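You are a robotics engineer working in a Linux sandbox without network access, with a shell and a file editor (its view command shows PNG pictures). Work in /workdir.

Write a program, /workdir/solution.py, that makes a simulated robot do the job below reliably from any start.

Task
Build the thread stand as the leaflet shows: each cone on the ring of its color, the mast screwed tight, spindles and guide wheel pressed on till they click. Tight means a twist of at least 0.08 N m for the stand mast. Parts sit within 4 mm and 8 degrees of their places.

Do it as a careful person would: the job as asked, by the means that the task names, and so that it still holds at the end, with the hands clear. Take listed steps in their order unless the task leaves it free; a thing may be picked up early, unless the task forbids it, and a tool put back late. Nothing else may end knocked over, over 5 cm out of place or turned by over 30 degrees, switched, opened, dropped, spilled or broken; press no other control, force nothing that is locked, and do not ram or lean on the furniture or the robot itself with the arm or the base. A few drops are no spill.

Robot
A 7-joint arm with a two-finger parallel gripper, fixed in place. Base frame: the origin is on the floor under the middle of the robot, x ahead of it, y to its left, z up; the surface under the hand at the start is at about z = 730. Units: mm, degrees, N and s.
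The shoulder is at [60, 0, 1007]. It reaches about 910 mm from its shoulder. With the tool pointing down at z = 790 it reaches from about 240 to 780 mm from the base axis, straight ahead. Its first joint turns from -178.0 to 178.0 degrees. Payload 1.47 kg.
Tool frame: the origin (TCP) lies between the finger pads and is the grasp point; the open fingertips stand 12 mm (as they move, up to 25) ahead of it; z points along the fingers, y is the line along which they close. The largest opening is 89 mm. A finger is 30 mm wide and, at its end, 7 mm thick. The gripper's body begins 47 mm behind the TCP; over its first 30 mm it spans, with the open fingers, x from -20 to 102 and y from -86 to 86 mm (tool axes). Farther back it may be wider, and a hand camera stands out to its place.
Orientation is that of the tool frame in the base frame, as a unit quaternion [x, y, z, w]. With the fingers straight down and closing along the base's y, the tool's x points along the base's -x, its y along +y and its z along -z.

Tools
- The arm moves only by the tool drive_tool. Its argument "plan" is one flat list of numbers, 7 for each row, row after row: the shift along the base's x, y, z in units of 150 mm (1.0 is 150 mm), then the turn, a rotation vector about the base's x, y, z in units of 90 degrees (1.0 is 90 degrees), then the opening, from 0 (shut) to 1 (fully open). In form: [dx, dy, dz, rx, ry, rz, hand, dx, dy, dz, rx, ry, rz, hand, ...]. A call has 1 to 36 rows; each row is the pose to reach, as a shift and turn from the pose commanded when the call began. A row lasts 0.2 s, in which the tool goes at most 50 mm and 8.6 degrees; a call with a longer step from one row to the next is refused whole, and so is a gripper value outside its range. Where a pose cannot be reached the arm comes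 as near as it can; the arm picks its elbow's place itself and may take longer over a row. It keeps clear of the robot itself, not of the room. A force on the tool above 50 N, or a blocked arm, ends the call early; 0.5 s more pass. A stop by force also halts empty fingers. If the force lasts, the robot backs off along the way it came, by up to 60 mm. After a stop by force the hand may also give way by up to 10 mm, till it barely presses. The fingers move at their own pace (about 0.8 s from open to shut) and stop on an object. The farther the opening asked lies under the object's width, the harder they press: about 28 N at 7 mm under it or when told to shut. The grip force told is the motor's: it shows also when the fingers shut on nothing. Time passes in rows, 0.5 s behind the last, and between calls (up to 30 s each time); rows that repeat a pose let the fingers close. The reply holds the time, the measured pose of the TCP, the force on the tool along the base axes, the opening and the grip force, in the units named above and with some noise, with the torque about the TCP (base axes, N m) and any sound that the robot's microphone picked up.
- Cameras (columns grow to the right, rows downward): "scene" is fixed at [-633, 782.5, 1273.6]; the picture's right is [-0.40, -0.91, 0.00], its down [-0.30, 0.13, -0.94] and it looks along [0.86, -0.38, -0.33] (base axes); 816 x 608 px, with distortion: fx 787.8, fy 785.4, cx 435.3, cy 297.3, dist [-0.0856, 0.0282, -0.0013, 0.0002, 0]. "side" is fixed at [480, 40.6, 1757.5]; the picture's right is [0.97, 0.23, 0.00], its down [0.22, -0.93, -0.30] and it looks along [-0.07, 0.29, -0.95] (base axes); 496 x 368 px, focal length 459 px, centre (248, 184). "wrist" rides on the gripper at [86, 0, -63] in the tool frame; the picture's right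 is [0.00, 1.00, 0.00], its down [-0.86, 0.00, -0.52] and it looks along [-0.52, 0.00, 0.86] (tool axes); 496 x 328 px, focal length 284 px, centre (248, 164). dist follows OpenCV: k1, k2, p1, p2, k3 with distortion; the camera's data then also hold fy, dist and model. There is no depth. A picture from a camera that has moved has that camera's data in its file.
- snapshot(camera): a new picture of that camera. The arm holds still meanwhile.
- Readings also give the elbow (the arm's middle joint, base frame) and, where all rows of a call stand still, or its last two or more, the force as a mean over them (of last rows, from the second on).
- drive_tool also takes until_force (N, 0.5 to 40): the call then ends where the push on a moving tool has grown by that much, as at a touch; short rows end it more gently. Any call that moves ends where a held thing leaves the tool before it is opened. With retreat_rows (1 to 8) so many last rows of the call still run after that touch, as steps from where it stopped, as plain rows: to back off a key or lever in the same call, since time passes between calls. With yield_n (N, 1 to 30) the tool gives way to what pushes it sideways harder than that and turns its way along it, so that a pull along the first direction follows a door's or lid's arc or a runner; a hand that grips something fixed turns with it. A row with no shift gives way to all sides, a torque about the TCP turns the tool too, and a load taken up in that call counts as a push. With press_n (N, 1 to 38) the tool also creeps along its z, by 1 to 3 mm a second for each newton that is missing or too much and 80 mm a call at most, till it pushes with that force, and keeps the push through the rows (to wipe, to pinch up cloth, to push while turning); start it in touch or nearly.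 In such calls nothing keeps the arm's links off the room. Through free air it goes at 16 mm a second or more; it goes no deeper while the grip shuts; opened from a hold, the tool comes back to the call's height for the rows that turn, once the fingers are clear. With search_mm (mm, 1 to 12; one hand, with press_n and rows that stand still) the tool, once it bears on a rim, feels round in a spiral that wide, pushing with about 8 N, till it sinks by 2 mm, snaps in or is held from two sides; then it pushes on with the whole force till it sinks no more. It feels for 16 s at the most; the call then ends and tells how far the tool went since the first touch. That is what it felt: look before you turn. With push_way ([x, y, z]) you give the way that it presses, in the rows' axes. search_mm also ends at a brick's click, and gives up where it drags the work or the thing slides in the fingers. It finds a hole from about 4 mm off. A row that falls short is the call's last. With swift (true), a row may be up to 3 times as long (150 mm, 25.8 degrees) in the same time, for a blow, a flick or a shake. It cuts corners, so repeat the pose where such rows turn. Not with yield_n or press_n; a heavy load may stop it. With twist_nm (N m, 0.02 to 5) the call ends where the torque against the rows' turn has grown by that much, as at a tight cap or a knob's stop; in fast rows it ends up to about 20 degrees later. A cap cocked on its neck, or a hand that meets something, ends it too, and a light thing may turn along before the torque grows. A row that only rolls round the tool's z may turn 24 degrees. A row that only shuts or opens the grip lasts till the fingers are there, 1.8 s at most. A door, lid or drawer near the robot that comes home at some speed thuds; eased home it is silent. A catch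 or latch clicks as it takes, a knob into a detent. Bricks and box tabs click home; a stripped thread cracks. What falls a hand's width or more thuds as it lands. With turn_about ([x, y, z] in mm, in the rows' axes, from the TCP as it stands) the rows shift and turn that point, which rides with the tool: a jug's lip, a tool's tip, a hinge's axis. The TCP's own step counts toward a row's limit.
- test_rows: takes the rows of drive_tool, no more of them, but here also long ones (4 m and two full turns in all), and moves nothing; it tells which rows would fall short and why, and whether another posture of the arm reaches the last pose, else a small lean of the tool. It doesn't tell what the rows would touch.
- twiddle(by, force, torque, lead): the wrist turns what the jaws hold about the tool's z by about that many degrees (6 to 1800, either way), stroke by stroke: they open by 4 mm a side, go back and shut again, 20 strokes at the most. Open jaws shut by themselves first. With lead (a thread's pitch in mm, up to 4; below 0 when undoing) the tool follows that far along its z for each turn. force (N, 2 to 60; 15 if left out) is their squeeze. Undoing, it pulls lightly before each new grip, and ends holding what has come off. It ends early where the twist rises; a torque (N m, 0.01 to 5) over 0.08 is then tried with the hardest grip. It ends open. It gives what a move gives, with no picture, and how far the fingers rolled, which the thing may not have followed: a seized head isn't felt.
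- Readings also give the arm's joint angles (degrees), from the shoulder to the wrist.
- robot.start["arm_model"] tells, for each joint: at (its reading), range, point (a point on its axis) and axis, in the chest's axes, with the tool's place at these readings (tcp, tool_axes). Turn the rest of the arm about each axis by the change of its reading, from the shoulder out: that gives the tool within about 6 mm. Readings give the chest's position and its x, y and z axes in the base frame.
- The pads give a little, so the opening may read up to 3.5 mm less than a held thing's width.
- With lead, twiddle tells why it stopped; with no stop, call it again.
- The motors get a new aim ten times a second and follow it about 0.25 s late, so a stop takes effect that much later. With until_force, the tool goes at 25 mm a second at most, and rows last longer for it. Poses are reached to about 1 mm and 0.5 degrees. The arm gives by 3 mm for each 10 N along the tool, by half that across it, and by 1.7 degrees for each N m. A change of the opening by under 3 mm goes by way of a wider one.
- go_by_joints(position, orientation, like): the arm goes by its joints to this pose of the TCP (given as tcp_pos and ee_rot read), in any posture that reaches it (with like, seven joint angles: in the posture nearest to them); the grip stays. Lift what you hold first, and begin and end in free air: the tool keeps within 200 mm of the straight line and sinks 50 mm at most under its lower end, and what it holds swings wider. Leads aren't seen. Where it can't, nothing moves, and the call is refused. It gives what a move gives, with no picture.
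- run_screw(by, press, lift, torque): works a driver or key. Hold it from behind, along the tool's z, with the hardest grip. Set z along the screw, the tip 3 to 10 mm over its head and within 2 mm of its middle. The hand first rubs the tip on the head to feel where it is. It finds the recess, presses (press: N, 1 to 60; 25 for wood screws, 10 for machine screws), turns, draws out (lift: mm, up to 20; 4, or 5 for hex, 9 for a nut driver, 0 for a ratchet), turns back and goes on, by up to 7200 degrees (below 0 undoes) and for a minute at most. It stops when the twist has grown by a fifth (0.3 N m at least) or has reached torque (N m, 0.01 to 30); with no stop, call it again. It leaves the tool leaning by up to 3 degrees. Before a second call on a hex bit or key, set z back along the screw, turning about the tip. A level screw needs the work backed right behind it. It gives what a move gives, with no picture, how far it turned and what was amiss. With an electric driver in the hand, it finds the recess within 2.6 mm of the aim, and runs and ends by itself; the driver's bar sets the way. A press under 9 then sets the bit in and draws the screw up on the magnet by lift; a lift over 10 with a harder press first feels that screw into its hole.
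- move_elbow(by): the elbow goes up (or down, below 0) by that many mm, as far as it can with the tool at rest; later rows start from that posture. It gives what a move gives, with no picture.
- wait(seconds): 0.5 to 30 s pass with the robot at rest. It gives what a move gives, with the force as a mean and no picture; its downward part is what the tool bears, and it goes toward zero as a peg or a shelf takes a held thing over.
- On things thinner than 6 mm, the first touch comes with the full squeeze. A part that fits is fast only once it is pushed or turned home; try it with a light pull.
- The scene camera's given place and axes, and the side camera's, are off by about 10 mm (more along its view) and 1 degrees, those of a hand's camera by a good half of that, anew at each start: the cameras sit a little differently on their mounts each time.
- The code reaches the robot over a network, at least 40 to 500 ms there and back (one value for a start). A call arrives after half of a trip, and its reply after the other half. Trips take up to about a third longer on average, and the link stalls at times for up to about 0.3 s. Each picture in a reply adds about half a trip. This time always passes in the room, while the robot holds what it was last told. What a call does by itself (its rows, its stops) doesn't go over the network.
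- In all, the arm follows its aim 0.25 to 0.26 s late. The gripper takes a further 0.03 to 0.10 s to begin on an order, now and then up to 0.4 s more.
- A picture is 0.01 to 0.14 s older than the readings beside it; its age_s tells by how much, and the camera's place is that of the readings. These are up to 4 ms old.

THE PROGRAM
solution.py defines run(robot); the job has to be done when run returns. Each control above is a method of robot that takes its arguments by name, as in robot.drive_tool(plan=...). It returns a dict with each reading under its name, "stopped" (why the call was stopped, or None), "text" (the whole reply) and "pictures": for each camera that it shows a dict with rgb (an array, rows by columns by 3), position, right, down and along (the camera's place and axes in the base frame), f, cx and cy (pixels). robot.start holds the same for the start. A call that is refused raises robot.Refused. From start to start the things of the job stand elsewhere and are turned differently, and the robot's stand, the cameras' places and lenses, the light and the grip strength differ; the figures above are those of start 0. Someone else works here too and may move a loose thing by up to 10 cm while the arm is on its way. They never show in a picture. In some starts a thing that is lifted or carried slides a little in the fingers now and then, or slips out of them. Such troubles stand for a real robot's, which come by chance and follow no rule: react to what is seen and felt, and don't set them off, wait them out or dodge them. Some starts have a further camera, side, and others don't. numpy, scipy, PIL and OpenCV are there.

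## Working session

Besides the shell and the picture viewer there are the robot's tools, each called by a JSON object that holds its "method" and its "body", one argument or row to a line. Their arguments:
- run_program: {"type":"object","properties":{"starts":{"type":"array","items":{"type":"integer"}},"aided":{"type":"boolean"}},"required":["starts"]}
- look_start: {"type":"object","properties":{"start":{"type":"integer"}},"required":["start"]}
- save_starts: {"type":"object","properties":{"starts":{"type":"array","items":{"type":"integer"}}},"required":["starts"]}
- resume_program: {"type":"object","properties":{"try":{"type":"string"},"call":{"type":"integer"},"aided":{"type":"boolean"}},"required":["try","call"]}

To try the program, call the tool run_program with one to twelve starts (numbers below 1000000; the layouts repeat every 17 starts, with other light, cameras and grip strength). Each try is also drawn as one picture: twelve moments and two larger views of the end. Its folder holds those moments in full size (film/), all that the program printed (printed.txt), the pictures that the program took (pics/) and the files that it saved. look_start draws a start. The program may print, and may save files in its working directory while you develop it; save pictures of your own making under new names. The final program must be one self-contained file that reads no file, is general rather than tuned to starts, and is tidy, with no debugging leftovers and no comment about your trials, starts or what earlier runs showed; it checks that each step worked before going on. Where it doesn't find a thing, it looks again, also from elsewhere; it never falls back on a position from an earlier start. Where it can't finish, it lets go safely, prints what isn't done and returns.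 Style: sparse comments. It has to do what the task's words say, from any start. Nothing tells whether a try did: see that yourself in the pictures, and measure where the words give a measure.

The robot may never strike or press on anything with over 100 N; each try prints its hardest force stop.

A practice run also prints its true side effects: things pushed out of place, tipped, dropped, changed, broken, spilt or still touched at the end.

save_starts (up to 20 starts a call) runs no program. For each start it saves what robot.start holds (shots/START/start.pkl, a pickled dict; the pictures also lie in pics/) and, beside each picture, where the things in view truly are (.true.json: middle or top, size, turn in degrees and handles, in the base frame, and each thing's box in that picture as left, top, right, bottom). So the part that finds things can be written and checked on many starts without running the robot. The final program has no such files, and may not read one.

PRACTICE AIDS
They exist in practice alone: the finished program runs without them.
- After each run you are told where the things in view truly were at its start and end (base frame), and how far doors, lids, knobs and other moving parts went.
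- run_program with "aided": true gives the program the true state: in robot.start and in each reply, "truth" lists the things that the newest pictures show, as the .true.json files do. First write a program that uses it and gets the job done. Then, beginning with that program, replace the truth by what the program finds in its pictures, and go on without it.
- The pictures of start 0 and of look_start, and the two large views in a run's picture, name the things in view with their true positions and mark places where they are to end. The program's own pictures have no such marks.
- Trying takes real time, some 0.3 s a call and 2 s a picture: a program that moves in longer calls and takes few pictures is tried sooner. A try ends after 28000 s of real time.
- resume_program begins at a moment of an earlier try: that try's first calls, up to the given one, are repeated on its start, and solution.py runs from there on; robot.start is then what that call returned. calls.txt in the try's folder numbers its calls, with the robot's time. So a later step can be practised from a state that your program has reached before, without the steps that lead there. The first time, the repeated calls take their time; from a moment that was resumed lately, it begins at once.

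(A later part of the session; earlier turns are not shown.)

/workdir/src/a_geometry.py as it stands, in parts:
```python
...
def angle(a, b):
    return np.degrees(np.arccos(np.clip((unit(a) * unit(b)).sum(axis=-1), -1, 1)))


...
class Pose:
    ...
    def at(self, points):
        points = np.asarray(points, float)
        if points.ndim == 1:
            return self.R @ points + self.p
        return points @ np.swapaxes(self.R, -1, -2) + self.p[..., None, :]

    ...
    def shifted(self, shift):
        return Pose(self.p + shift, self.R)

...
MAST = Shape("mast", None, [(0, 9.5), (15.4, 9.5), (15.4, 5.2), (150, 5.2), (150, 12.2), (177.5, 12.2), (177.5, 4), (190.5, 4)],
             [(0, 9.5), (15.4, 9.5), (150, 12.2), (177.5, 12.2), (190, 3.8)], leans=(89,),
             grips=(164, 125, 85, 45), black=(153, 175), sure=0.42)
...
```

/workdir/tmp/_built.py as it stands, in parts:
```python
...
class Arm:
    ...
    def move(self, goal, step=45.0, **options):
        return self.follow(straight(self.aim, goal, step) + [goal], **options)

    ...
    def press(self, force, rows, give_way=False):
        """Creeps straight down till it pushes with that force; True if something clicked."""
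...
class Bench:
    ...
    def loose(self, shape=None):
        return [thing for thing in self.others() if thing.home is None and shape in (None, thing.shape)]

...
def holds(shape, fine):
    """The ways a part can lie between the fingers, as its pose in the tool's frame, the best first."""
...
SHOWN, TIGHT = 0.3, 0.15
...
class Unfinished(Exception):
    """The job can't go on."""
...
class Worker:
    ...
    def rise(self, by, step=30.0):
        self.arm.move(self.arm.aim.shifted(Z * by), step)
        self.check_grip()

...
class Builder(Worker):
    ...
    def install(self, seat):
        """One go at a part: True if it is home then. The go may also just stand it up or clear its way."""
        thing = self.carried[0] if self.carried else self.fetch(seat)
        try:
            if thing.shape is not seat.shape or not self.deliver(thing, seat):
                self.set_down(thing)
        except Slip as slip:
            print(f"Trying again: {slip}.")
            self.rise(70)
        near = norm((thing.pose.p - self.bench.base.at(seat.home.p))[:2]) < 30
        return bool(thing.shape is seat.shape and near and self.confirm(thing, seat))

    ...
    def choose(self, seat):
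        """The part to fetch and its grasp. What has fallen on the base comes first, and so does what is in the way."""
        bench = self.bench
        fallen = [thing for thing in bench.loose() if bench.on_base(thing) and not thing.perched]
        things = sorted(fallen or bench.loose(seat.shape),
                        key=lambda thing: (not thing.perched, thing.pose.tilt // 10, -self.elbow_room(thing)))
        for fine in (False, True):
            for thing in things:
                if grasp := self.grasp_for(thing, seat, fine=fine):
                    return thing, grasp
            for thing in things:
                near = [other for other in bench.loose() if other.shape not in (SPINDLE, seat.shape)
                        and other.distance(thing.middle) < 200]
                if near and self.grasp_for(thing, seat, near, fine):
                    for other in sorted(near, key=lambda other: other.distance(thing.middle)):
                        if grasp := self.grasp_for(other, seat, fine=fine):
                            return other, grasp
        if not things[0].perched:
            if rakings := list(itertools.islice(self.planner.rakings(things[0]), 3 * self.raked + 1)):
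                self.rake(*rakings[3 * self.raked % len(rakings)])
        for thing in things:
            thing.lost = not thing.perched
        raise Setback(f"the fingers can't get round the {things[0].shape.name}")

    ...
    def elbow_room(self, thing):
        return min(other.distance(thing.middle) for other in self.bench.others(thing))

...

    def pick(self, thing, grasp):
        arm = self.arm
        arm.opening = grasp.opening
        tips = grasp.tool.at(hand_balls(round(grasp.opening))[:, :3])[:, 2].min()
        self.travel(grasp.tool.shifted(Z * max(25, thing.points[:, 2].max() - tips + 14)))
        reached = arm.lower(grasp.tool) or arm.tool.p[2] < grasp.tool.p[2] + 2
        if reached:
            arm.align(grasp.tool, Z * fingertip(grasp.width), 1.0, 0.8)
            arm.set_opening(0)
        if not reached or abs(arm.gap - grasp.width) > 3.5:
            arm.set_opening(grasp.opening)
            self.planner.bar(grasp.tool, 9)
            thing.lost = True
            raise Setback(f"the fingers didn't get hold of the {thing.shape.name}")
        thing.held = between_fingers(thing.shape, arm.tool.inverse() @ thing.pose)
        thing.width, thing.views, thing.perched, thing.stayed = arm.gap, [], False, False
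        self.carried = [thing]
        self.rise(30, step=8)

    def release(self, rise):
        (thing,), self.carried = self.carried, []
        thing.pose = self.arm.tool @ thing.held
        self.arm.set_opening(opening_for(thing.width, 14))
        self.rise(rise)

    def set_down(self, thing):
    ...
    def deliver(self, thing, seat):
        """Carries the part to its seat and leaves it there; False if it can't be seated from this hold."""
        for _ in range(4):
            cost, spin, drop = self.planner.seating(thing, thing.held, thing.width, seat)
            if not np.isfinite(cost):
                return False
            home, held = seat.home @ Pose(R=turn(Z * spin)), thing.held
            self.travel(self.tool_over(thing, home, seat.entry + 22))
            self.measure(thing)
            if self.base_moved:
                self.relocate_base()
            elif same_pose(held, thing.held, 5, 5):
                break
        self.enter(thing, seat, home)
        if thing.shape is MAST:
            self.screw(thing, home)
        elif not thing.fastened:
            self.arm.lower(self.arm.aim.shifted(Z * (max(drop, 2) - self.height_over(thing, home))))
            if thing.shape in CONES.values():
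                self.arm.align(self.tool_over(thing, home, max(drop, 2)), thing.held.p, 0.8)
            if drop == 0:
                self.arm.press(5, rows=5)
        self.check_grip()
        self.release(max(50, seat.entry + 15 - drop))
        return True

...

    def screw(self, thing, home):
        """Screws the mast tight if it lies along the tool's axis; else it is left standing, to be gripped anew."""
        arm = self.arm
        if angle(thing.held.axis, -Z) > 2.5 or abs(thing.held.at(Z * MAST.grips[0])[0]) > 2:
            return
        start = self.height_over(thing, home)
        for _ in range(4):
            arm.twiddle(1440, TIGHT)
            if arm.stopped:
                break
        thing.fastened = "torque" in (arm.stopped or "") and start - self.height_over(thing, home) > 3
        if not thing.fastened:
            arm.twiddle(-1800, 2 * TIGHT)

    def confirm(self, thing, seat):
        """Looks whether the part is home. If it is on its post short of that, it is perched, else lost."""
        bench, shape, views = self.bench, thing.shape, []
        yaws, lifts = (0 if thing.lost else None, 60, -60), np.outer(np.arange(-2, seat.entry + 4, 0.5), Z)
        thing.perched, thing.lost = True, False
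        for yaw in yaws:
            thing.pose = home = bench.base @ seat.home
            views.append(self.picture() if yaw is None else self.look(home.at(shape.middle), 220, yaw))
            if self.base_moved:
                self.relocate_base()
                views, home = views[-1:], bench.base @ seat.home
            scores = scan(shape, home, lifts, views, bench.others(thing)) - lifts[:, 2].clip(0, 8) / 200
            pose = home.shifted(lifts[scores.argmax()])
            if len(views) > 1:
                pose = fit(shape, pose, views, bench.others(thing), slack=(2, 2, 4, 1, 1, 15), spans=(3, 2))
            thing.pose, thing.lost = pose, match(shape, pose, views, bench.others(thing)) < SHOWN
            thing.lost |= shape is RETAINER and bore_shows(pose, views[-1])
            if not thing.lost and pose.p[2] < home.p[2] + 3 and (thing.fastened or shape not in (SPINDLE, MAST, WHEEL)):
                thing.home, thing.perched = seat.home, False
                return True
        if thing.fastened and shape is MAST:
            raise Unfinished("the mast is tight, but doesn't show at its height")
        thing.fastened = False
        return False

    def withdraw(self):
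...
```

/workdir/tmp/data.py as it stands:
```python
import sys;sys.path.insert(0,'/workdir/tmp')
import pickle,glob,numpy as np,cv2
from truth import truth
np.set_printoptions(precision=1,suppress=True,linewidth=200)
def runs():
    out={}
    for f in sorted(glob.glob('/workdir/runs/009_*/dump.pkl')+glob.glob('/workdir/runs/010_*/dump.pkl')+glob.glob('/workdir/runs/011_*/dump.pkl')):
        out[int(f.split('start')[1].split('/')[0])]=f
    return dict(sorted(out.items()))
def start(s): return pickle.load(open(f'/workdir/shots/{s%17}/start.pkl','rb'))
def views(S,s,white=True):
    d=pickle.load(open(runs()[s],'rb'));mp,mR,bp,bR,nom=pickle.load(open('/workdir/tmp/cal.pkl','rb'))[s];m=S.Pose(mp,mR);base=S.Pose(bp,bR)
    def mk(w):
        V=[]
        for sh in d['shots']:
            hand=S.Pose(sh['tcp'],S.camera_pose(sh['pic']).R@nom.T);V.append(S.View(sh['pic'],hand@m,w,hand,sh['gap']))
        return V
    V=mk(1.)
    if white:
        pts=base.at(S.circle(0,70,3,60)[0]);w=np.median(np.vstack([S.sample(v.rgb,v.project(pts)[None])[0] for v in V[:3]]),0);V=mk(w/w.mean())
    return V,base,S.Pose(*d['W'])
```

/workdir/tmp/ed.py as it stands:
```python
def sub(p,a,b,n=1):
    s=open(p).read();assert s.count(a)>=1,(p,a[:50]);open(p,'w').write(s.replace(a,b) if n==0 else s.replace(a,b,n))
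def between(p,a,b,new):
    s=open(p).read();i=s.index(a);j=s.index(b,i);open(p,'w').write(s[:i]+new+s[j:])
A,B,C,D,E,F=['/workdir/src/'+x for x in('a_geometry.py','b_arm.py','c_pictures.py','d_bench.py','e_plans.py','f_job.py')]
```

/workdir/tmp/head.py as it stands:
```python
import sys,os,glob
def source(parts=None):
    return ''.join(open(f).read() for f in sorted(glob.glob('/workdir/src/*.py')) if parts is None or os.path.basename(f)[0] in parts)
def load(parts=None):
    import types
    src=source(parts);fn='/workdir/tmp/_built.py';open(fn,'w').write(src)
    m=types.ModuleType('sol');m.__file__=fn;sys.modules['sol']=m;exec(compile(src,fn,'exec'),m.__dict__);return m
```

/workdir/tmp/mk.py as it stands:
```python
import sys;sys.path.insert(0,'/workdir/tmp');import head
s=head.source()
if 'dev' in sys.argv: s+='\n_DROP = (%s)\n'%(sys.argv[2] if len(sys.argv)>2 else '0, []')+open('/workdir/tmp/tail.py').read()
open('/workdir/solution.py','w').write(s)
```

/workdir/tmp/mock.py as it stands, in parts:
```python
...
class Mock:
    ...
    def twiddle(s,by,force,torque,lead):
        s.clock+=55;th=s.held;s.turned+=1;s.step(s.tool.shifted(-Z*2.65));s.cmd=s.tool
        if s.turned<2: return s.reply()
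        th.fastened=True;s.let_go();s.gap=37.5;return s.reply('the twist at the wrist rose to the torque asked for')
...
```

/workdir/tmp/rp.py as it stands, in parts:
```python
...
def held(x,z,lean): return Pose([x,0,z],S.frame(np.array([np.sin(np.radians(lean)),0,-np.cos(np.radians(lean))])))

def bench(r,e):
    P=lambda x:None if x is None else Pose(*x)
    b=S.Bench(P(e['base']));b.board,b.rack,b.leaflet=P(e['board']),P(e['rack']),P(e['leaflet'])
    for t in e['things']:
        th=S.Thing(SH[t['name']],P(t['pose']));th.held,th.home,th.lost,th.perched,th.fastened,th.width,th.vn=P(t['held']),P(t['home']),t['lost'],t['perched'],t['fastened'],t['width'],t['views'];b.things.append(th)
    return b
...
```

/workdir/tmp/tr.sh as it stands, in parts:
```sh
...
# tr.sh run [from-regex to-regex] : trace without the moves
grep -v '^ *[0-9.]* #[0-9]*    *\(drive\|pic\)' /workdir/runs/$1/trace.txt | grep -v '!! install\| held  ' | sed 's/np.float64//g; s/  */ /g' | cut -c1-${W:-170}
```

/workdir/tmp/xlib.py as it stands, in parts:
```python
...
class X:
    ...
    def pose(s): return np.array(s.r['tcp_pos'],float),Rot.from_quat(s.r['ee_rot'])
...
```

```bash
cd /workdir; sed -n 655,760p runs/020_start48/trace.txt | sed 's/np.float64//g; s/  */ /g' | cut -c1-250
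```

```text
 998.6 #599 confirm True lift 0.0 lost False
 998.6 #599 installed True
 998.6 #599 ==== install 15 mast
1000.9 #600 drive 4 follow<move<rise<rise_to [278.9, 494.2, 1029.8] F [0.8, 0.3, -0.5] gap 41.8 J3 48 J7 -58 
1002.6 #601 go_by 0 unwind<travel<fetch<install [278.8, 494.6, 1030.2] F [0.0, 0.6, 0.0] gap 41.8 J3 2 J7 -66 
1006.1 #603 drive 14 follow<travel<fetch<install [491.1, 421.1, 991.1] F [-0.3, -0.7, -0.3] gap 41.8 J3 -11 J7 -35 
1006.1 #604 pic 119 picture<inspect<fetch<install
1006.1 #604 inspected mast [491.9 421.0 741.0] tilt 0.0@147 mid [491.9 421. 836.2]
1010.1 #606 drive 5 follow<travel<pick<fetch [493.2, 420.8, 966.4] F [0.0, -0.4, 0.2] gap 41.8 J3 -8 J7 -46 
1013.0 #607 drive 6 {'until_force': 5} follow<lower<pick<fetch [491.5, 419.8, 916.5] F [-0.5, 0.5, 0.1] gap 41.8 J3 -8 J7 -46 
1013.8 #608 drive 1 follow<align<pick<fetch [492.4, 419.9, 916.7] F [1.2, 0.6, 0.0] gap 41.8 J3 -8 J7 -46 
1014.6 #609 drive 1 follow<align<pick<fetch [492.5, 420.8, 915.9] F [0.5, 0.1, 0.8] gap 41.8 J3 -8 J7 -46 
1016.0 #610 drive 2 set_opening<pick<fetch<install [492.5, 420.9, 916.0] F [0.5, 0.0, 0.2] gap 24.9 J3 -8 J7 -46 
1017.6 #611 drive 5 follow<move<rise<pick [491.2, 421.1, 947.5] F [0.1, -0.2, 0.1] gap 24.9 J3 -7 J7 -45 
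1017.6 #611 picked mast cost 0.5 width 24.4 gap 24.9 tool tilt 0 [0.3 -0.0 175.0] lean -0.1
1020.6 #613 drive 11 follow<travel<deliver<install [334.3, 478.1, 976.1] F [-0.2, 0.0, -1.1] gap 24.9 J3 -2 J7 -45 
1020.6 #613 held [0.3 -0.0 175.0] lean -0.1
1020.6 #614 pic 120 picture<measure<deliver<install
1020.6 #614 measured [-0.4 -1.1 174.7] lean 0.1
1022.7 #615 drive 5 {'until_force': 4} follow<move<enter<deliver [336.8, 478.0, 956.3] F [-0.2, 0.7, -0.1] gap 24.9 J3 -2 J7 -45 
1025.3 #616 drive 10 {'press_n': 5} press<push<enter<deliver [336.3, 477.9, 945.1] F [-2.1, -1.7, 5.2] gap 24.9 J3 -2 J7 -45 
1087.4 #617 twidd 0 {'by': 1440, 'force': 15, 'torque': 0.15, 'lead': (1.25)} twiddle<screw<deliver<install [336.3, 476.6, 942.7] F [0.1, -0.3, -0.1] gap 37.8 J3 1 J7 165 
1129.7 #618 twidd 0 {'by': 1440, 'force': 15, 'torque': 0.15, 'lead': (1.25)} twiddle<screw<deliver<install [335.9, 477.4, 942.8] F [-0.3, 0.3, -0.4] gap 37.8 J3 14 J7 81 the twist at the wrist rose to the torque asked for 
1196.0 #619 twidd 0 {'by': -1800, 'force': 15, 'torque': 0.3, 'lead': (-1.25)} twiddle<screw<deliver<install [335.7, 477.4, 947.5] F [-0.2, -0.3, -0.6] gap 37.8 J3 56 J7 -175 
1197.5 #620 drive 2 set_opening<release<deliver<install [335.7, 477.4, 947.5] F [0.4, -0.3, -0.3] gap 38.9 J3 56 J7 -175 
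1198.7 #621 drive 3 follow<move<rise<release [336.1, 476.9, 997.6] F [1.0, -0.5, -0.2] gap 38.9 J3 62 J7 -175 
1198.7 #622 pic 121 picture<confirm<install<persist
1203.8 #624 drive 19 follow<travel<look<confirm [346.1, 475.3, 1010.8] F [-0.4, 0.5, -0.4] gap 0.0 J3 40 J7 -52 
1203.8 #625 pic 122 picture<look<confirm<install
1208.8 #627 drive 20 follow<travel<look<confirm [328.1, 469.1, 1009.3] F [0.2, 0.0, 0.4] gap 0.0 J3 26 J7 64 
1208.8 #628 pic 123 picture<look<confirm<install
1208.8 #628 confirm False lift 3.4 lost False
1208.8 #628 installed False
1208.8 #628 ==== install 15 mast
1211.7 #630 drive 7 follow<travel<pick<fetch [335.7, 476.0, 994.3] F [0.7, 0.4, 0.7] gap 42.5 J3 23 J7 89 
1214.7 #631 drive 6 {'until_force': 5} follow<lower<pick<fetch [335.6, 477.3, 943.8] F [0.7, -1.1, -0.1] gap 42.5 J3 22 J7 90 
1216.1 #632 drive 2 set_opening<pick<fetch<install [335.6, 477.5, 943.8] F [0.5, 0.0, 1.5] gap 24.8 J3 22 J7 90 
1218.5 #633 drive 5 follow<move<rise<pick [337.0, 478.5, 972.6] F [-0.1, 0.1, -17.7] gap 24.8 J3 23 J7 90 
1218.5 #633 picked mast cost 0.7 width 24.4 gap 24.8 tool tilt 0 [0.2 0.0 175.4] lean 0.1
1220.5 #635 drive 6 follow<travel<deliver<install [336.1, 478.9, 975.2] F [0.1, -0.1, -17.1] gap 24.8 J3 20 J7 109 
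1220.5 #635 held [0.2 0.0 175.4] lean 0.1
1220.5 #636 pic 124 picture<measure<deliver<install
1220.5 #636 measured [0.1 -0.1 175.4] lean 0.1
1222.4 #637 drive 4 {'until_force': 4} follow<move<enter<deliver [336.1, 476.8, 957.9] F [-0.8, 0.6, -17.4] gap 24.8 J3 20 J7 109 
1225.0 #638 drive 10 {'press_n': 5} press<push<enter<deliver [336.2, 477.4, 944.2] F [-1.3, -1.0, -13.0] gap 24.8 J3 20 J7 109 
1285.4 #639 twidd 0 {'by': 1440, 'force': 15, 'torque': 0.15, 'lead': (1.25)} twiddle<screw<deliver<install [336.6, 477.1, 939.0] F [-0.6, 0.0, -0.2] gap 37.6 J3 8 J7 157 
1306.9 #640 twidd 0 {'by': 1440, 'force': 15, 'torque': 0.15, 'lead': (1.25)} twiddle<screw<deliver<install [336.2, 478.0, 939.2] F [0.1, 0.9, 0.5] gap 37.6 J3 33 J7 -33 the twist at the wrist rose to the torque asked for 
1308.4 #641 drive 2 set_opening<release<deliver<install [336.2, 478.0, 939.2] F [0.0, 0.8, 0.3] gap 38.8 J3 33 J7 -33 
1309.6 #642 drive 3 follow<move<rise<release [335.7, 477.9, 989.1] F [-0.4, 0.9, -0.7] gap 38.8 J3 34 J7 -34 
1309.6 #643 pic 125 picture<confirm<install<persist
1313.1 #645 drive 11 follow<travel<look<relocate_base [282.1, 400.5, 956.6] F [0.1, 0.2, 0.0] gap 0.0 J3 29 J7 -75 
1313.1 #646 pic 126 picture<look<relocate_base<confirm
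1318.1 #648 drive 20 follow<travel<look<relocate_base [314.8, 404.1, 963.7] F [0.4, -0.3, 0.4] gap 0.0 J3 54 J7 37 
1318.1 #649 pic 127 picture<look<relocate_base<confirm
1318.1 #649 RELOCATED base [336.6 477.2 761.0] tilt 0.0@-168 yaw 23.3
1318.1 #649 confirm True lift 0.5 lost False
1318.1 #649 installed True
1318.1 #649 ==== install 16 guide wheel
1320.7 #650 drive 4 follow<move<rise<rise_to [314.2, 403.8, 1037.2] F [-0.4, -0.6, -0.2] gap 40.1 J3 49 J7 37 
1322.6 #651 go_by 0 unwind<travel<fetch<install [314.6, 403.9, 1035.5] F [-0.9, 0.0, 0.2] gap 40.1 J3 0 J7 56 
1326.1 #653 drive 14 follow<travel<fetch<install [612.9, 317.0, 853.7] F [-1.0, -0.6, -0.3] gap 40.1 J3 -9 J7 19 
1326.1 #654 pic 128 picture<inspect<fetch<install
1326.1 #654 inspected guide wheel [614.5 318.8 741.0] tilt 0.0@-64 mid [614.5 318.8 753. ]
1329.0 #656 drive 5 follow<travel<pick<fetch [615.3, 320.5, 802.0] F [-0.4, -0.2, 0.6] gap 40.1 J3 -7 J7 16 
1331.0 #657 drive 4 {'until_force': 5} follow<lower<pick<fetch [616.0, 319.3, 777.0] F [-1.0, -0.6, 0.5] gap 40.1 J3 -7 J7 15 
1331.8 #658 drive 1 follow<align<pick<fetch [614.9, 319.3, 777.2] F [-0.2, 0.1, 0.2] gap 40.1 J3 -7 J7 16 
1333.2 #659 drive 2 set_opening<pick<fetch<install [615.0, 319.2, 777.3] F [0.3, 0.0, -0.3] gap 22.1 J3 -7 J7 16 
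1334.8 #660 drive 5 follow<move<rise<pick [615.3, 319.4, 807.3] F [0.1, -0.6, -0.3] gap 22.1 J3 -7 J7 16 
1334.8 #660 picked guide wheel cost 1.4 width 21.6 gap 22.1 tool tilt 0 [-0.6 0.0 36.3] lean 0.1
1338.5 #662 drive 15 follow<travel<deliver<install [337.9, 476.0, 1013.1] F [-0.6, -0.3, 0.0] gap 22.1 J3 4 J7 30 
1338.5 #662 held [-0.6 0.0 36.3] lean 0.1
1338.5 #663 pic 129 picture<measure<deliver<install
1338.5 #663 measured [-0.7 0.4 36.1] lean 0.5
1340.4 #664 drive 4 {'until_force': 4} follow<move<enter<deliver [336.3, 478.1, 996.4] F [-0.2, 0.4, -0.2] gap 22.1 J3 4 J7 31 
1343.0 #665 drive 10 {'press_n': 8} press<push<enter<deliver [336.7, 477.6, 979.2] F [1.2, -3.8, 3.6] gap 22.1 J3 4 J7 31 ['heard: snap']
1344.6 #666 drive 5 {'press_n': 12} press<push<enter<deliver [336.9, 477.5, 978.8] F [-1.6, -4.3, 11.3] gap 22.1 J3 4 J7 31 
1346.2 #667 drive 2 set_opening<release<deliver<install [336.7, 477.4, 978.7] F [0.4, 0.2, 0.2] gap 36.0 J3 4 J7 31 
1347.4 #668 drive 3 follow<move<rise<release [336.0, 476.8, 1022.7] F [-0.6, 0.0, -0.2] gap 36.0 J3 4 J7 31 
1347.4 #669 pic 130 picture<confirm<install<persist
1347.4 #669 confirm True lift -2.0 lost False
1347.4 #669 installed True
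1348.8 #670 drive 3 follow<move<rise<rise_to [337.1, 476.5, 1066.5] F [-0.7, -0.1, 0.4] gap 36.0 J3 5 J7 31 
1348.8 #670 cpu 196.13060519500002
```

```bash
cd /workdir; for r in runs/01[3-9]_* runs/020_*; do [ -f $r/trace.txt ] && grep -B1 -A0 "twidd" $r/trace.txt | sed 's/np.float64//g' | awk -v r=$(basename $r) 'BEGIN{printf "%s: ",r} {match($0,/\[[-0-9., ]*\] F/); s=substr($0,RSTART,RLENGTH); split(s,a,","); printf "%s z%s %s | ", $1, a[3], ($0~/twist/?"TW":"")} END{print ""}' | sed 's/\] F//g'; grep -A12 "twidd" $r/trace.txt 2>/dev/null | grep "confirm [TF]" | head -2 | tr '\n' ' '; echo; done 2>/dev/null | grep -v '^$' | paste - - | cut -c1-230; grep "twidd" runs/020_start48/trace.txt | sed -n 2p | cut -c150-
```

```text
013_start20: 847.0 z 945.9  | 908.3 z 943.3  | 953.2 z 941.9 TW | 	 956.3 #461 confirm True lift 0.0 lost False 
013_start22: 720.5 z 945.4  | 782.6 z 941.8  | 817.8 z 940.1 TW | 	 819.8 #446 confirm True lift 0.0 lost False 
013_start25: 716.2 z 945.3  | 778.0 z 942.9  | 829.6 z 942.0 TW | 	 832.4 #421 confirm True lift 0.0 lost False 
013_start30: 550.8 z 945.4  | 612.1 z 943.0  | 654.2 z 942.2 TW | 	 656.6 #371 confirm True lift -0.5 lost False 
017_start34: 765.1 z 946.4  | 826.6 z 943.7  | 861.9 z 943.4 TW | 	 865.1 #421 confirm True lift 1.5 lost False 
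017_start35: 627.5 z 944.9  | 686.9 z 942.3  | 740.0 z 940.3 TW | 	 742.4 #382 confirm True lift 0.5 lost False 
017_start36: 704.7 z 946.4  | 766.7 z 943.5  | 811.2 z 941.8 TW | 	 813.8 #390 confirm True lift 0.5 lost False 
017_start38: 732.1 z 946.1  | 794.7 z 943.2  | 839.5 z 942.2 TW | 	 842.8 #382 confirm True lift 0.5 lost False 
017_start40: 	017_start41: 724.5 z 946.4  | 786.1 z 943.6  | 829.6 z 942.7 TW | 
 832.9 #397 confirm True lift 0.0 lost False 	018_start40: 
018_start43: 	018_start44: 
018_start45: 	019_start46: 829.0 z 944.6  | 890.2 z 941.9  | 934.4 z 941.0 TW | 
 937.2 #522 confirm True lift 0.0 lost False 	019_start47: 
019_start48: 	019_start49: 
019_start50: 699.6 z 945.4  | 760.5 z 942.1  | 812.8 z 940.6 TW | 	 815.5 #463 confirm True lift 0.5 lost False 
019_start51: 	020_start46: 
020_start47: 1928.6 z 946.0  | 1992.2 z 942.3  | 2026.8 z 941.8 TW | 	2029.9 #770 confirm True lift 1.0 lost False 
020_start48: 1025.3 z 945.1  | 1087.4 z 942.7  | 1129.7 z 942.8 TW | 1196.0 z 947.5  | -- z  | 1225.0 z 944.2  | 1285.4 z 939.0  | 1306.9 z 939.2 TW | 	1208.8 #628 confirm False lift 3.4 lost False 1318.1 #649 confirm True lift 0.
020_start49: 733.3 z 946.6  | 796.5 z 944.3  | 839.8 z 943.5 TW | 	 842.2 #444 confirm True lift -0.5 lost False 
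020_start51: 1055.1 z 946.3  | 1116.5 z 943.8  | 1160.9 z 942.9 TW | 	1163.8 #637 confirm True lift 0.0 lost False 
020_start52: 	020_start53: 
020_start54: 885.0 z 945.3  | 946.9 z 942.0  | 990.2 z 941.1 TW | 	 992.5 #520 confirm True lift -0.5 lost False 
3, 0.3, -0.4] gap 37.8 J3 14 J7 81 the twist at the wrist rose to the torque asked for 
```

```bash
cd /workdir/tmp; cat > e41.py <<'EOF'
from ed import *
sub(F,'''            if thing.shape is not seat.shape or not self.deliver(thing, seat):
                self.set_down(thing)
''','''            if thing.perched:
                self.drive_home(thing)
            elif thing.shape is not seat.shape or not self.deliver(thing, seat):
                self.set_down(thing)
''')
sub(F,'''        things = sorted(fallen or bench.loose(seat.shape),
                        key=lambda thing: (not thing.perched, thing.pose.tilt // 10, -self.elbow_room(thing)))
''','''        things = sorted(fallen or [thing for thing in bench.loose() if thing.perched] or bench.loose(seat.shape),
                        key=lambda thing: (thing.pose.tilt // 10, -self.elbow_room(thing)))
''')
sub(F,'''    def pick(self, thing, grasp):
        arm = self.arm
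''','''    def pick(self, thing, grasp):
        """Grips and lifts a thing. A perched one is tried with a light pull, and stays perched if it holds."""
        arm = self.arm
''')
sub(F,'''        thing.width, thing.views, thing.perched, thing.stayed = arm.gap, [], False, False
        self.carried = [thing]
        self.rise(30, step=8)
''','''        thing.width, thing.views, thing.stayed, self.carried = arm.gap, [], False, [thing]
        if not thing.perched or arm.move(arm.aim.shifted(Z * 7), step=1, until_force=5):
            thing.perched = thing.fastened = False
            self.rise(30, step=8)
''')
sub(F,"            self.screw(thing, home)\n","            self.screw(thing)\n")
between(F,'''    def screw(self, thing, home):''','''    def confirm(self, thing, seat):''','''    def screw(self, mast):
        """Screws the mast tight if it lies along the tool's axis; else it is left standing, to be gripped anew."""
        arm = self.arm
        if angle(mast.held.axis, -Z) < 2.5 and abs(mast.held.at(Z * MAST.grips[0])[0]) < 2:
            for _ in range(4):
                arm.twiddle(1440, TIGHT)
                if arm.stopped:
                    break
            mast.fastened = "torque" in (arm.stopped or "")

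    def drive_home(self, thing):
        """Goes on with a part that holds fast short of its place. A mast that is tight there is cocked, and is undone."""
        if thing.shape is not MAST:
            self.arm.press(16, rows=10)
            thing.fastened = True
        elif thing.fastened:
            self.arm.twiddle(-1800, 2 * TIGHT)
            thing.fastened = False
        else:
            self.screw(thing)
        self.release(50)

''')
sub(F,'''        if thing.fastened and shape is MAST:
            raise Unfinished("the mast is tight, but doesn't show at its height")
        thing.fastened = False
        return False
''','''        thing.lost &= not thing.fastened
        return False
''')
EOF
python3 e41.py; cd ..; python3 tmp/mk.py dev; sed -n 1,200p tmp/mock.py
```

```text
import sys;sys.path.insert(0,'/workdir/tmp')
from data import *
import head,time
S=head.load();Z=S.Z;Pose=S.Pose
SH={s.name:s for s in S.SEARCH_ORDER}
COL={'spindle':(50,50,55),'felt pad':(75,75,82),'cone holder':(200,60,45),'retainer':(190,190,188),'mast':(170,170,170),'guide wheel':(150,150,150),'blue cone':(50,85,180),'gold cone':(220,165,40),'green cone':(55,135,65)}
def mesh(sh):
    o=[tuple(x) for x in sh.outer];b=sh.bore.clip(0,None) if sh.bore[0,1]>0 else np.array([(0,0),(sh.height,0)])
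    prof=[tuple(b[0])]+o+[tuple(b[1]),tuple(b[0])];Q=[];C=[];h=S.heading(np.arange(33)*360/32)
    for (z0,r0),(z1,r1) in zip(prof,prof[1:]):
        if r0==0 and r1==0: continue
        n=int(abs(z1-z0)/9)+1
        for k in range(n):
            za,ra,zb,rb=z0+(z1-z0)*k/n,r0+(r1-r0)*k/n,z0+(z1-z0)*(k+1)/n,r0+(r1-r0)*(k+1)/n
            c=np.array(COL[sh.name],float);zm=(za+zb)/2
            if 'cone' in sh.name and sh is not S.HOLDER and (zm<5 or zm>76.65 or z1<z0): c[:]=215
            if sh is S.MAST and 150<=zm<=177.6: c[:]=40
            if z1<z0: c*=.35
            Q.append(np.stack([h[:-1]*ra+Z*za,h[1:]*ra+Z*za,h[1:]*rb+Z*zb,h[:-1]*rb+Z*zb],1));C+= [c]*32
    return np.vstack(Q),np.array(C)
MESH={n:mesh(s) for n,s in SH.items()}
class Refused(Exception): pass
class Mock:
    Refused=Refused
    def __init__(s,lay,seed=0,slips=(),moves=(),slides=(),verbose=False):
        s.rng=np.random.default_rng(seed);s.start=start(lay);L=pickle.load(open('/workdir/tmp/layouts.pkl','rb'))[lay]
        s.B=S.Bench(Pose(*L['base']));s.B.leaflet=Pose(*L['leaflet']);s.B.things=[S.Thing(SH[n],Pose(p,R)) for n,p,R in L['things']];s.B.locate_rack()
        s.chain=S.Chain(s.start);s.cmd=s.tool=Pose(s.start['tcp_pos'],s.chain.tool.R);s.q=np.array(s.start['joint angles'])
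        s.stated=s.tool.inverse()@S.camera_pose(s.start['pictures']['wrist']);s.mount=s.stated@Pose(s.rng.normal(0,2.5,3),S.turn(s.rng.normal(0,.4,3)))
        s.gap=89.;s.held=None;s.clock=0;s.calls=0;s.pics=0;s.slips,s.moves,s.slides=set(slips),set(moves),set(slides);s.picks=0;s.log=[];s.turned=0;s.verbose=verbose;s.rows_held=0;s.order=[]
    def say(s,*a):
        m=' '.join(map(str,a))
        if not s.log or s.log[-1]!=m: s.log.append(m);print('   [mock %ds]'%s.clock,m,flush=True)
    def reply(s,stopped=None,text=''):
        s.calls+=1;q=s.chain.solve(Pose.batch([s.tool]))[0][0];q[6]=s.q[6]+S.wrap(q[6]-s.q[6]);s.q=q
        return {'tcp_pos':s.tool.p.round(1).tolist(),'ee_rot':S.Rotation.from_matrix(s.tool.R).as_quat().round(4).tolist(),'joint angles':q.tolist(),'finger_gap':s.gap,'contact_force':[0,0,0],'stopped':stopped,'text':text,'clock':s.clock}
    def rows(s,plan):
        r=np.array(plan).reshape(-1,7);assert 1<=len(r)<=36,len(r);return r,[Pose(s.cmd.p+x[:3]*150,S.turn(x[3:6]*90)@s.cmd.R) for x in r]
    def test_rows(s,plan):
        P=Pose.batch(s.rows(plan)[1]);q=s.chain.solve(P)[0];e=np.linalg.norm(s.chain.forward(q)[0].p-P.p,axis=1)
        return {'would fall short':1} if e.max()>3 else {}
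    def post(s,th,pose):
        for seat in S.SEATS:
            if seat.shape.name.split()[-1]==th.shape.name.split()[-1]:
                h=s.B.base.at(seat.home.p);d=S.norm((pose.p-h)[:2])
                if d<(8 if th.shape in(S.SPINDLE,) else 14) and pose.tilt<12: return seat,h,d
        return None,None,None
    def blocked(s,tool,force):
        if s.held is None: return (tool.at(S.hand_balls(round(s.gap))[:200,:3])[:,2]-s.B.floor(tool.at(S.hand_balls(round(s.gap))[:200,:3]))).min()<-1.5
        th=s.held;pose=tool@th.held;seat,h,d=s.post(th,pose)
        if seat:
            up=pose.p[2]-h[2];cur=(s.tool@th.held).p[2]-h[2]
            if cur>=seat.entry-.01 and up<seat.entry and (d>(11 if 'cone'==th.shape.name[-4:] else 3.5 if th.shape is S.PAD else 1.6) or pose.tilt>5): return True
            return up<(5.3 if th.shape is S.MAST and not th.fastened else 0)
        if th.shape is S.SPINDLE and s.B.rack is not None and (abs(s.B.rack.local(pose.p)[:2])<S.RACK_HALF).all(): return pose.p[2]<742
        P=pose.at(th.shape.balls[:,:3]);return (P[:,2]-2-s.B.floor(P)).min()<-.3 and tool.p[2]<s.tool.p[2]
    def hits(s):
        hb=S.hand_balls(round(s.gap));P=s.tool.at(hb[:,:3])
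        if (P[:,2]-s.B.floor(P)).min()<-2: s.say('HIT floor')
        c=s.B.leaflet.local(P)
        if s.B.board.local(P)[:,0].max()>575: s.say('HIT wall')
        if ((abs(c[:,0])<210)&(c[:,1]>0)&(c[:,1]<297)&(c[:,2]<0)).any(): s.say('HIT leaflet')
        for th in s.B.things:
            if th is s.held or S.norm(th.middle-s.tool.p)>420: continue
            if th.distance(P).min()<-1 and s.gap>1 or th.distance(P).min()<-1: s.say('HIT hand',th.shape.name,s.where())
            if s.held is not None and s.held.overlaps([th]) and S.norm((s.held.pose.p-th.pose.p)[:2])>14: s.say('HIT',s.held.shape.name,th.shape.name)
    def where(s):
        import traceback
        return '<'.join([f.name for f in traceback.extract_stack() if '_built' in f.filename][::-1][1:5])
    def step(s,tool):
        s.tool=tool
        if s.held is not None: s.held.pose=tool@s.held.held
    def scatter(s,th,reach,topple):
        for k in range(200):
            p=th.middle+np.r_[s.rng.uniform(-1,1,2)*(reach+k/2),0];lean=th.pose.tilt if th.pose.tilt>80 else 0
            if topple: lean=s.rng.choice([l for l in th.shape.leans if l>80 and (l<100 or th.shape is S.RETAINER) and th.shape is not S.PAD] or [0])
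            t=S.Thing(th.shape,S.resting(th.shape,S.leaning(lean,s.rng.uniform(0,360)),p,s.B.floor(p)));f=s.B.floor(t.points,3);l=s.B.board.local(t.points)
            if f.min()==f.max()<745 and -215<l[:,1].min() and l[:,1].max()<165 and abs(l[:,0]).max()<420 and np.hypot(*p[:2])<800 and all(o.distance(t.points).min()>4 for o in s.B.others(th)): th.pose=t.pose;return
    def drive_tool(s,plan,until_force=None,press_n=None,push_way=None):
        r,P=s.rows(plan);d=np.diff(np.vstack([np.zeros(6),r[:,:6]]),axis=0)
        if np.linalg.norm(d[:,:3],axis=1).max()*150>50 or np.linalg.norm(d[:,3:],axis=1).max()*90>8.6: raise Refused('step')
        s.clock+=.2*len(r)+.8;want=r[-1,6]*89.1;text='';moving=np.abs(r[:,:6]).max()>0 and not press_n
        if press_n:
            for _ in range(int(press_n*1.8*(.2*len(r)+.5)*4)):
                t=s.tool.shifted(-Z*.25)
                if s.blocked(t,press_n):
                    if s.held is not None and s.held.shape in(S.SPINDLE,S.WHEEL) and not s.held.fastened:
                        seat,h,_=s.post(s.held,s.held.pose)
                        if seat and s.held.pose.p[2]-h[2]<1 and press_n>6: s.held.fastened=True;text='heard: snap'
                    break
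                s.step(t)
            s.cmd=s.tool.shifted(-Z*press_n*.25);s.hits();return s.reply(None,text)
        if s.held is None and not (want<1 and not moving): s.gap=want
        elif s.held is None:
            for th in s.B.things:
                ax=s.tool.local(th.pose.at(np.outer(np.linspace(0,th.shape.height,300),Z)));tip=S.fingertip(th.shape.radius*1.6)
                m=(abs(ax[:,0])<15)&(ax[:,2]<tip)&(ax[:,2]>tip-42)&(abs(ax[:,1])<s.gap/2)
                if m.any() and th.home is None:
                    w=2*th.shape.radius_at(np.linspace(0,th.shape.height,300)[m]).max();s.held=th;th.held=s.tool.inverse()@th.pose;th.held.p[1]-=ax[m,1].mean();s.picks+=1;s.rows_held=0;th.fastened=False;break
            s.gap=w if s.held else 0.
            if s.verbose and s.held: s.say('grip',s.held.shape.name,'tilt %d lean %d'%(S.angle(s.tool.axis,-Z),S.angle(s.held.held.axis,-Z)))
        elif want>s.gap: s.let_go();s.gap=want
        if s.held is None and moving and s.picks in s.moves and want>20:
            th=min(s.B.loose(),key=lambda t:S.norm(t.middle-P[-1].p))
            if S.norm(th.middle-P[-1].p)<170 and P[-1].p[2]<P[0].p[2]+100 and th.shape not in(S.SPINDLE,S.MAST): s.moves.discard(s.picks);s.scatter(th,70,False);s.say('moved',th.shape.name)
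        err=Pose(s.rng.normal(0,.6,3),S.turn(s.rng.normal(0,.12,3))) if moving else s.cmd.inverse()@s.tool
        for goal in P if moving else []:
            q=s.chain.solve(Pose.batch([goal]))[0][0];q[6]=s.q[6]+S.wrap(q[6]-s.q[6]);s.q=q
            if abs(q[6])>176: s.say('J7 %d'%q[6])
            g=goal@err;a=s.tool;n=int(S.norm(g.p-a.p)/(.5 if until_force else 15))+1
            for k in range(n):
                t=a.toward(g,(k+1)/n)
                if t.p[2]<s.tool.p[2] and s.blocked(t,0):
                    s.cmd=s.tool
                    if not until_force: s.say('RAM',s.where(),s.held and s.held.shape.name,s.held and s.held.pose.p.round(1))
                    return s.reply('stopped: the force on the tool changed')
                s.step(t)
                if not until_force or k==n-1: s.hits()
            if s.held is not None:
                s.rows_held+=1
                if s.picks in s.slides and s.rows_held==10:
                    s.slides.discard(s.picks);s.held.held=s.held.held.turned(S.Y*s.rng.normal(0,6),Z*15.).shifted(s.tool.R.T@Z*-s.rng.uniform(1,4)+S.X*s.rng.normal(0,1.5));s.say('slid',s.held.shape.name)
                if s.picks in s.slips and s.rows_held==12:
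                    s.slips.discard(s.picks);th=s.held;s.held=None;s.gap=0;s.scatter(th,50,True);s.say('slipped',th.shape.name,th.pose.tilt);s.cmd=s.tool;return s.reply('stopped: the held thing left the tool')
        s.cmd=P[-1];out=s.reply()
        return out
    def let_go(s):
        th,s.held=s.held,None;seat,h,d=s.post(th,th.pose)
        if seat and th.pose.p[2]-h[2]<seat.entry-2:
            fall=th.pose.p[2]-h[2];R=S.frame(Z,th.pose.R[:,0])
            if th.shape in(S.SPINDLE,S.WHEEL,S.MAST) and not th.fastened: th.pose=Pose(h+Z*fall,R);return
            th.pose=Pose(h,R);th.home=seat.home;s.order.append(th.shape.name)
            if seat.shape is not th.shape and not any(q.shape is th.shape and S.norm(q.home.p-seat.home.p)<1 for q in S.SEATS): s.say('WRONG station')
            if s.verbose: s.say('seated',th.shape.name,'fall %d'%fall)
        else:
            lean=min([0]+[l for l in th.shape.leans if l>80],key=lambda l:abs(l-th.pose.tilt));p=th.middle
            th.pose=S.resting(th.shape,S.frame(S.leaning(lean,S.bearing(th.pose.axis))[:,2],th.pose.R[:,0]),p,s.B.floor(p));s.say('set down',th.shape.name,lean,'fall %.1f'%(p[2]-th.middle[2]))
    def twiddle(s,by,force,torque,lead):
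        s.clock+=55;th=s.held;s.turned+=1;s.step(s.tool.shifted(-Z*2.65));s.cmd=s.tool
        if s.turned<2: return s.reply()
        th.fastened=True;s.let_go();s.gap=37.5;return s.reply('the twist at the wrist rose to the torque asked for')
    def go_by_joints(s,position,orientation,like):
        s.cmd=Pose(position,S.Rotation.from_quat(orientation).as_matrix());s.step(s.cmd);s.q=np.array(like);s.clock+=4;return s.reply()
    def snapshot(s,camera):
        s.pics+=1;pic=dict(s.start['pictures']['wrist']);cam=s.tool@s.mount;st=s.tool@s.stated;K=2
        im=np.full((328*K,496*K,3),(215,214,205),np.uint8);f=pic['f']*K;c=np.array([pic['cx'],pic['cy']])*K-.5
        def px(P): l=cam.local(P);return ((l[...,:2]/np.maximum(l[...,2:],5)*f+c)*16).clip(-1e6,1e6).astype(np.int32),l[...,2]
        def poly(P,col):
            l=cam.local(P);o=[]
            for a,b,la,lb in zip(P,np.roll(P,-1,0),l[:,2],np.roll(l[:,2],-1)):
                if la>20:o.append(a)
                if (la>20)!=(lb>20): o.append(a+(b-a)*(20-la)/(lb-la))
            if len(o)>2: cv2.fillPoly(im,[px(np.array(o))[0]],tuple(map(int,col)),cv2.LINE_8,4)
        B=s.B
        poly(B.board.at(S.BOARD_CORNERS-Z*11),(160,130,90));poly(B.board.at(S.BOARD_CORNERS),(205,175,130))
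        poly(B.leaflet.at(np.array([[-210,0,0],[210,0,0],[210,297,0],[-210,297,0.]])),(190,190,190))
        for p,t in zip(S.LEAFLET.points,S.LEAFLET.tangents):
            q,z=px(B.leaflet.at(np.array([p-t*4,p+t*4])))
            if z.min()>20: cv2.line(im,tuple(map(int,q[0])),tuple(map(int,q[1])),(110,110,110),2,cv2.LINE_8,4)
        poly(B.base.at(S.circle(-20,98,60)[0]),(170,170,165));poly(B.base.at(S.circle(0,98,60)[0]),(220,220,220))
        for k,at in S.STATIONS.items():
            for r,col in ((35.7,COL[k+' cone']),(22.2,(220,220,220)),(4,(40,40,40))): poly(B.base.at(S.circle(0,r,60)[0]+at),col)
        poly(B.rack.at(S.BOARD_CORNERS/[360,150,1]*[62,11.5,0]+Z*13),(150,95,55))
        Q=[];C=[]
        for th in B.things:
            q,col=MESH[th.shape.name];w=th.pose.at(q.reshape(-1,3)).reshape(-1,4,3);n=S.unit(np.cross(w[:,2]-w[:,0],w[:,3]-w[:,1]))
            m=((cam.p-w[:,0])*n).sum(1)>0
            if th.shape is S.SPINDLE and th.pose.tilt<5: m&=w[:,:,2].mean(1)>B.floor(th.pose.p)
            Q.append(w[m]);C.append(col[m]*(.72+.28*(n[m]@S.unit(np.array([.2,.3,1]))))[:,None])
            if th.shape is S.WHEEL:
                p,t=th.pose.at(S.WHEEL.wires[0]),S.WHEEL.wires[1]@th.pose.R.T;a=S.unit(np.cross(t,cam.p-p))*1.4
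                Q.append(np.stack([p-t*2.4-a,p+t*2.4-a,p+t*2.4+a,p-t*2.4+a],1));C.append(np.full((len(p),3),105.))
        Q,C=np.vstack(Q),np.vstack(C);q,z=px(Q);d=np.linalg.norm(Q.mean(1)-cam.p,axis=1);ok=(z.min(1)>15)&(abs(q.mean(1)/16-c).max(1)<700)
        for lo,hi,_ in S.hand_boxes(s.gap)[:8]: pass
        for i in np.argsort(-d):
            if ok[i]: cv2.fillConvexPoly(im,q[i],C[i].tolist(),cv2.LINE_8,4)
        for lo,hi,_ in S.hand_boxes(s.gap)[:8]:
            k=np.array(list(S.itertools.product(*zip(lo,hi))),float);k[:,2]=np.maximum(k[:,2],-65);cv2.fillConvexPoly(im,cv2.convexHull(px(s.tool.at(k))[0]),(35,35,35),cv2.LINE_8,4)
        im=cv2.GaussianBlur(cv2.resize(im,(496,328),interpolation=cv2.INTER_AREA),(0,0),.6)
        pic.update(rgb=(im+s.rng.normal(0,1.5,im.shape)).clip(0,255).astype(np.uint8),position=st.p.round(1).tolist(),right=st.R[:,0].tolist(),down=st.R[:,1].tolist(),along=st.R[:,2].tolist())
        cv2.imwrite('/tmp/mockpics/%03d.jpg'%s.pics,pic['rgb'][...,::-1]) if s.verbose else None
        return {'pictures':{'wrist':pic}}
if __name__=='__main__':
    import os,argparse;os.makedirs('/tmp/mockpics',exist_ok=True);cv2.setNumThreads(1)
    a=argparse.ArgumentParser();a.add_argument('lays',type=int,nargs='+');a.add_argument('-v',action='store_true');a.add_argument('--seed',type=int,default=0)
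    for k in('slips','moves','slides'): a.add_argument('--'+k,type=int,nargs='*',default=[])
    a=a.parse_args()
    for lay in a.lays:
        t=time.time();print('--- layout',lay,flush=True);m=Mock(lay,lay+100*a.seed,a.slips,a.moves,a.slides,a.v);S.run(m)
        print('=== layout',lay,'seated',len(m.order),'in order',m.order==[x.shape.name for x in S.SEATS][:len(m.order)],'sim %ds calls %d pics %d real %ds'%(m.clock,m.calls,m.pics,time.time()-t),flush=True)
```

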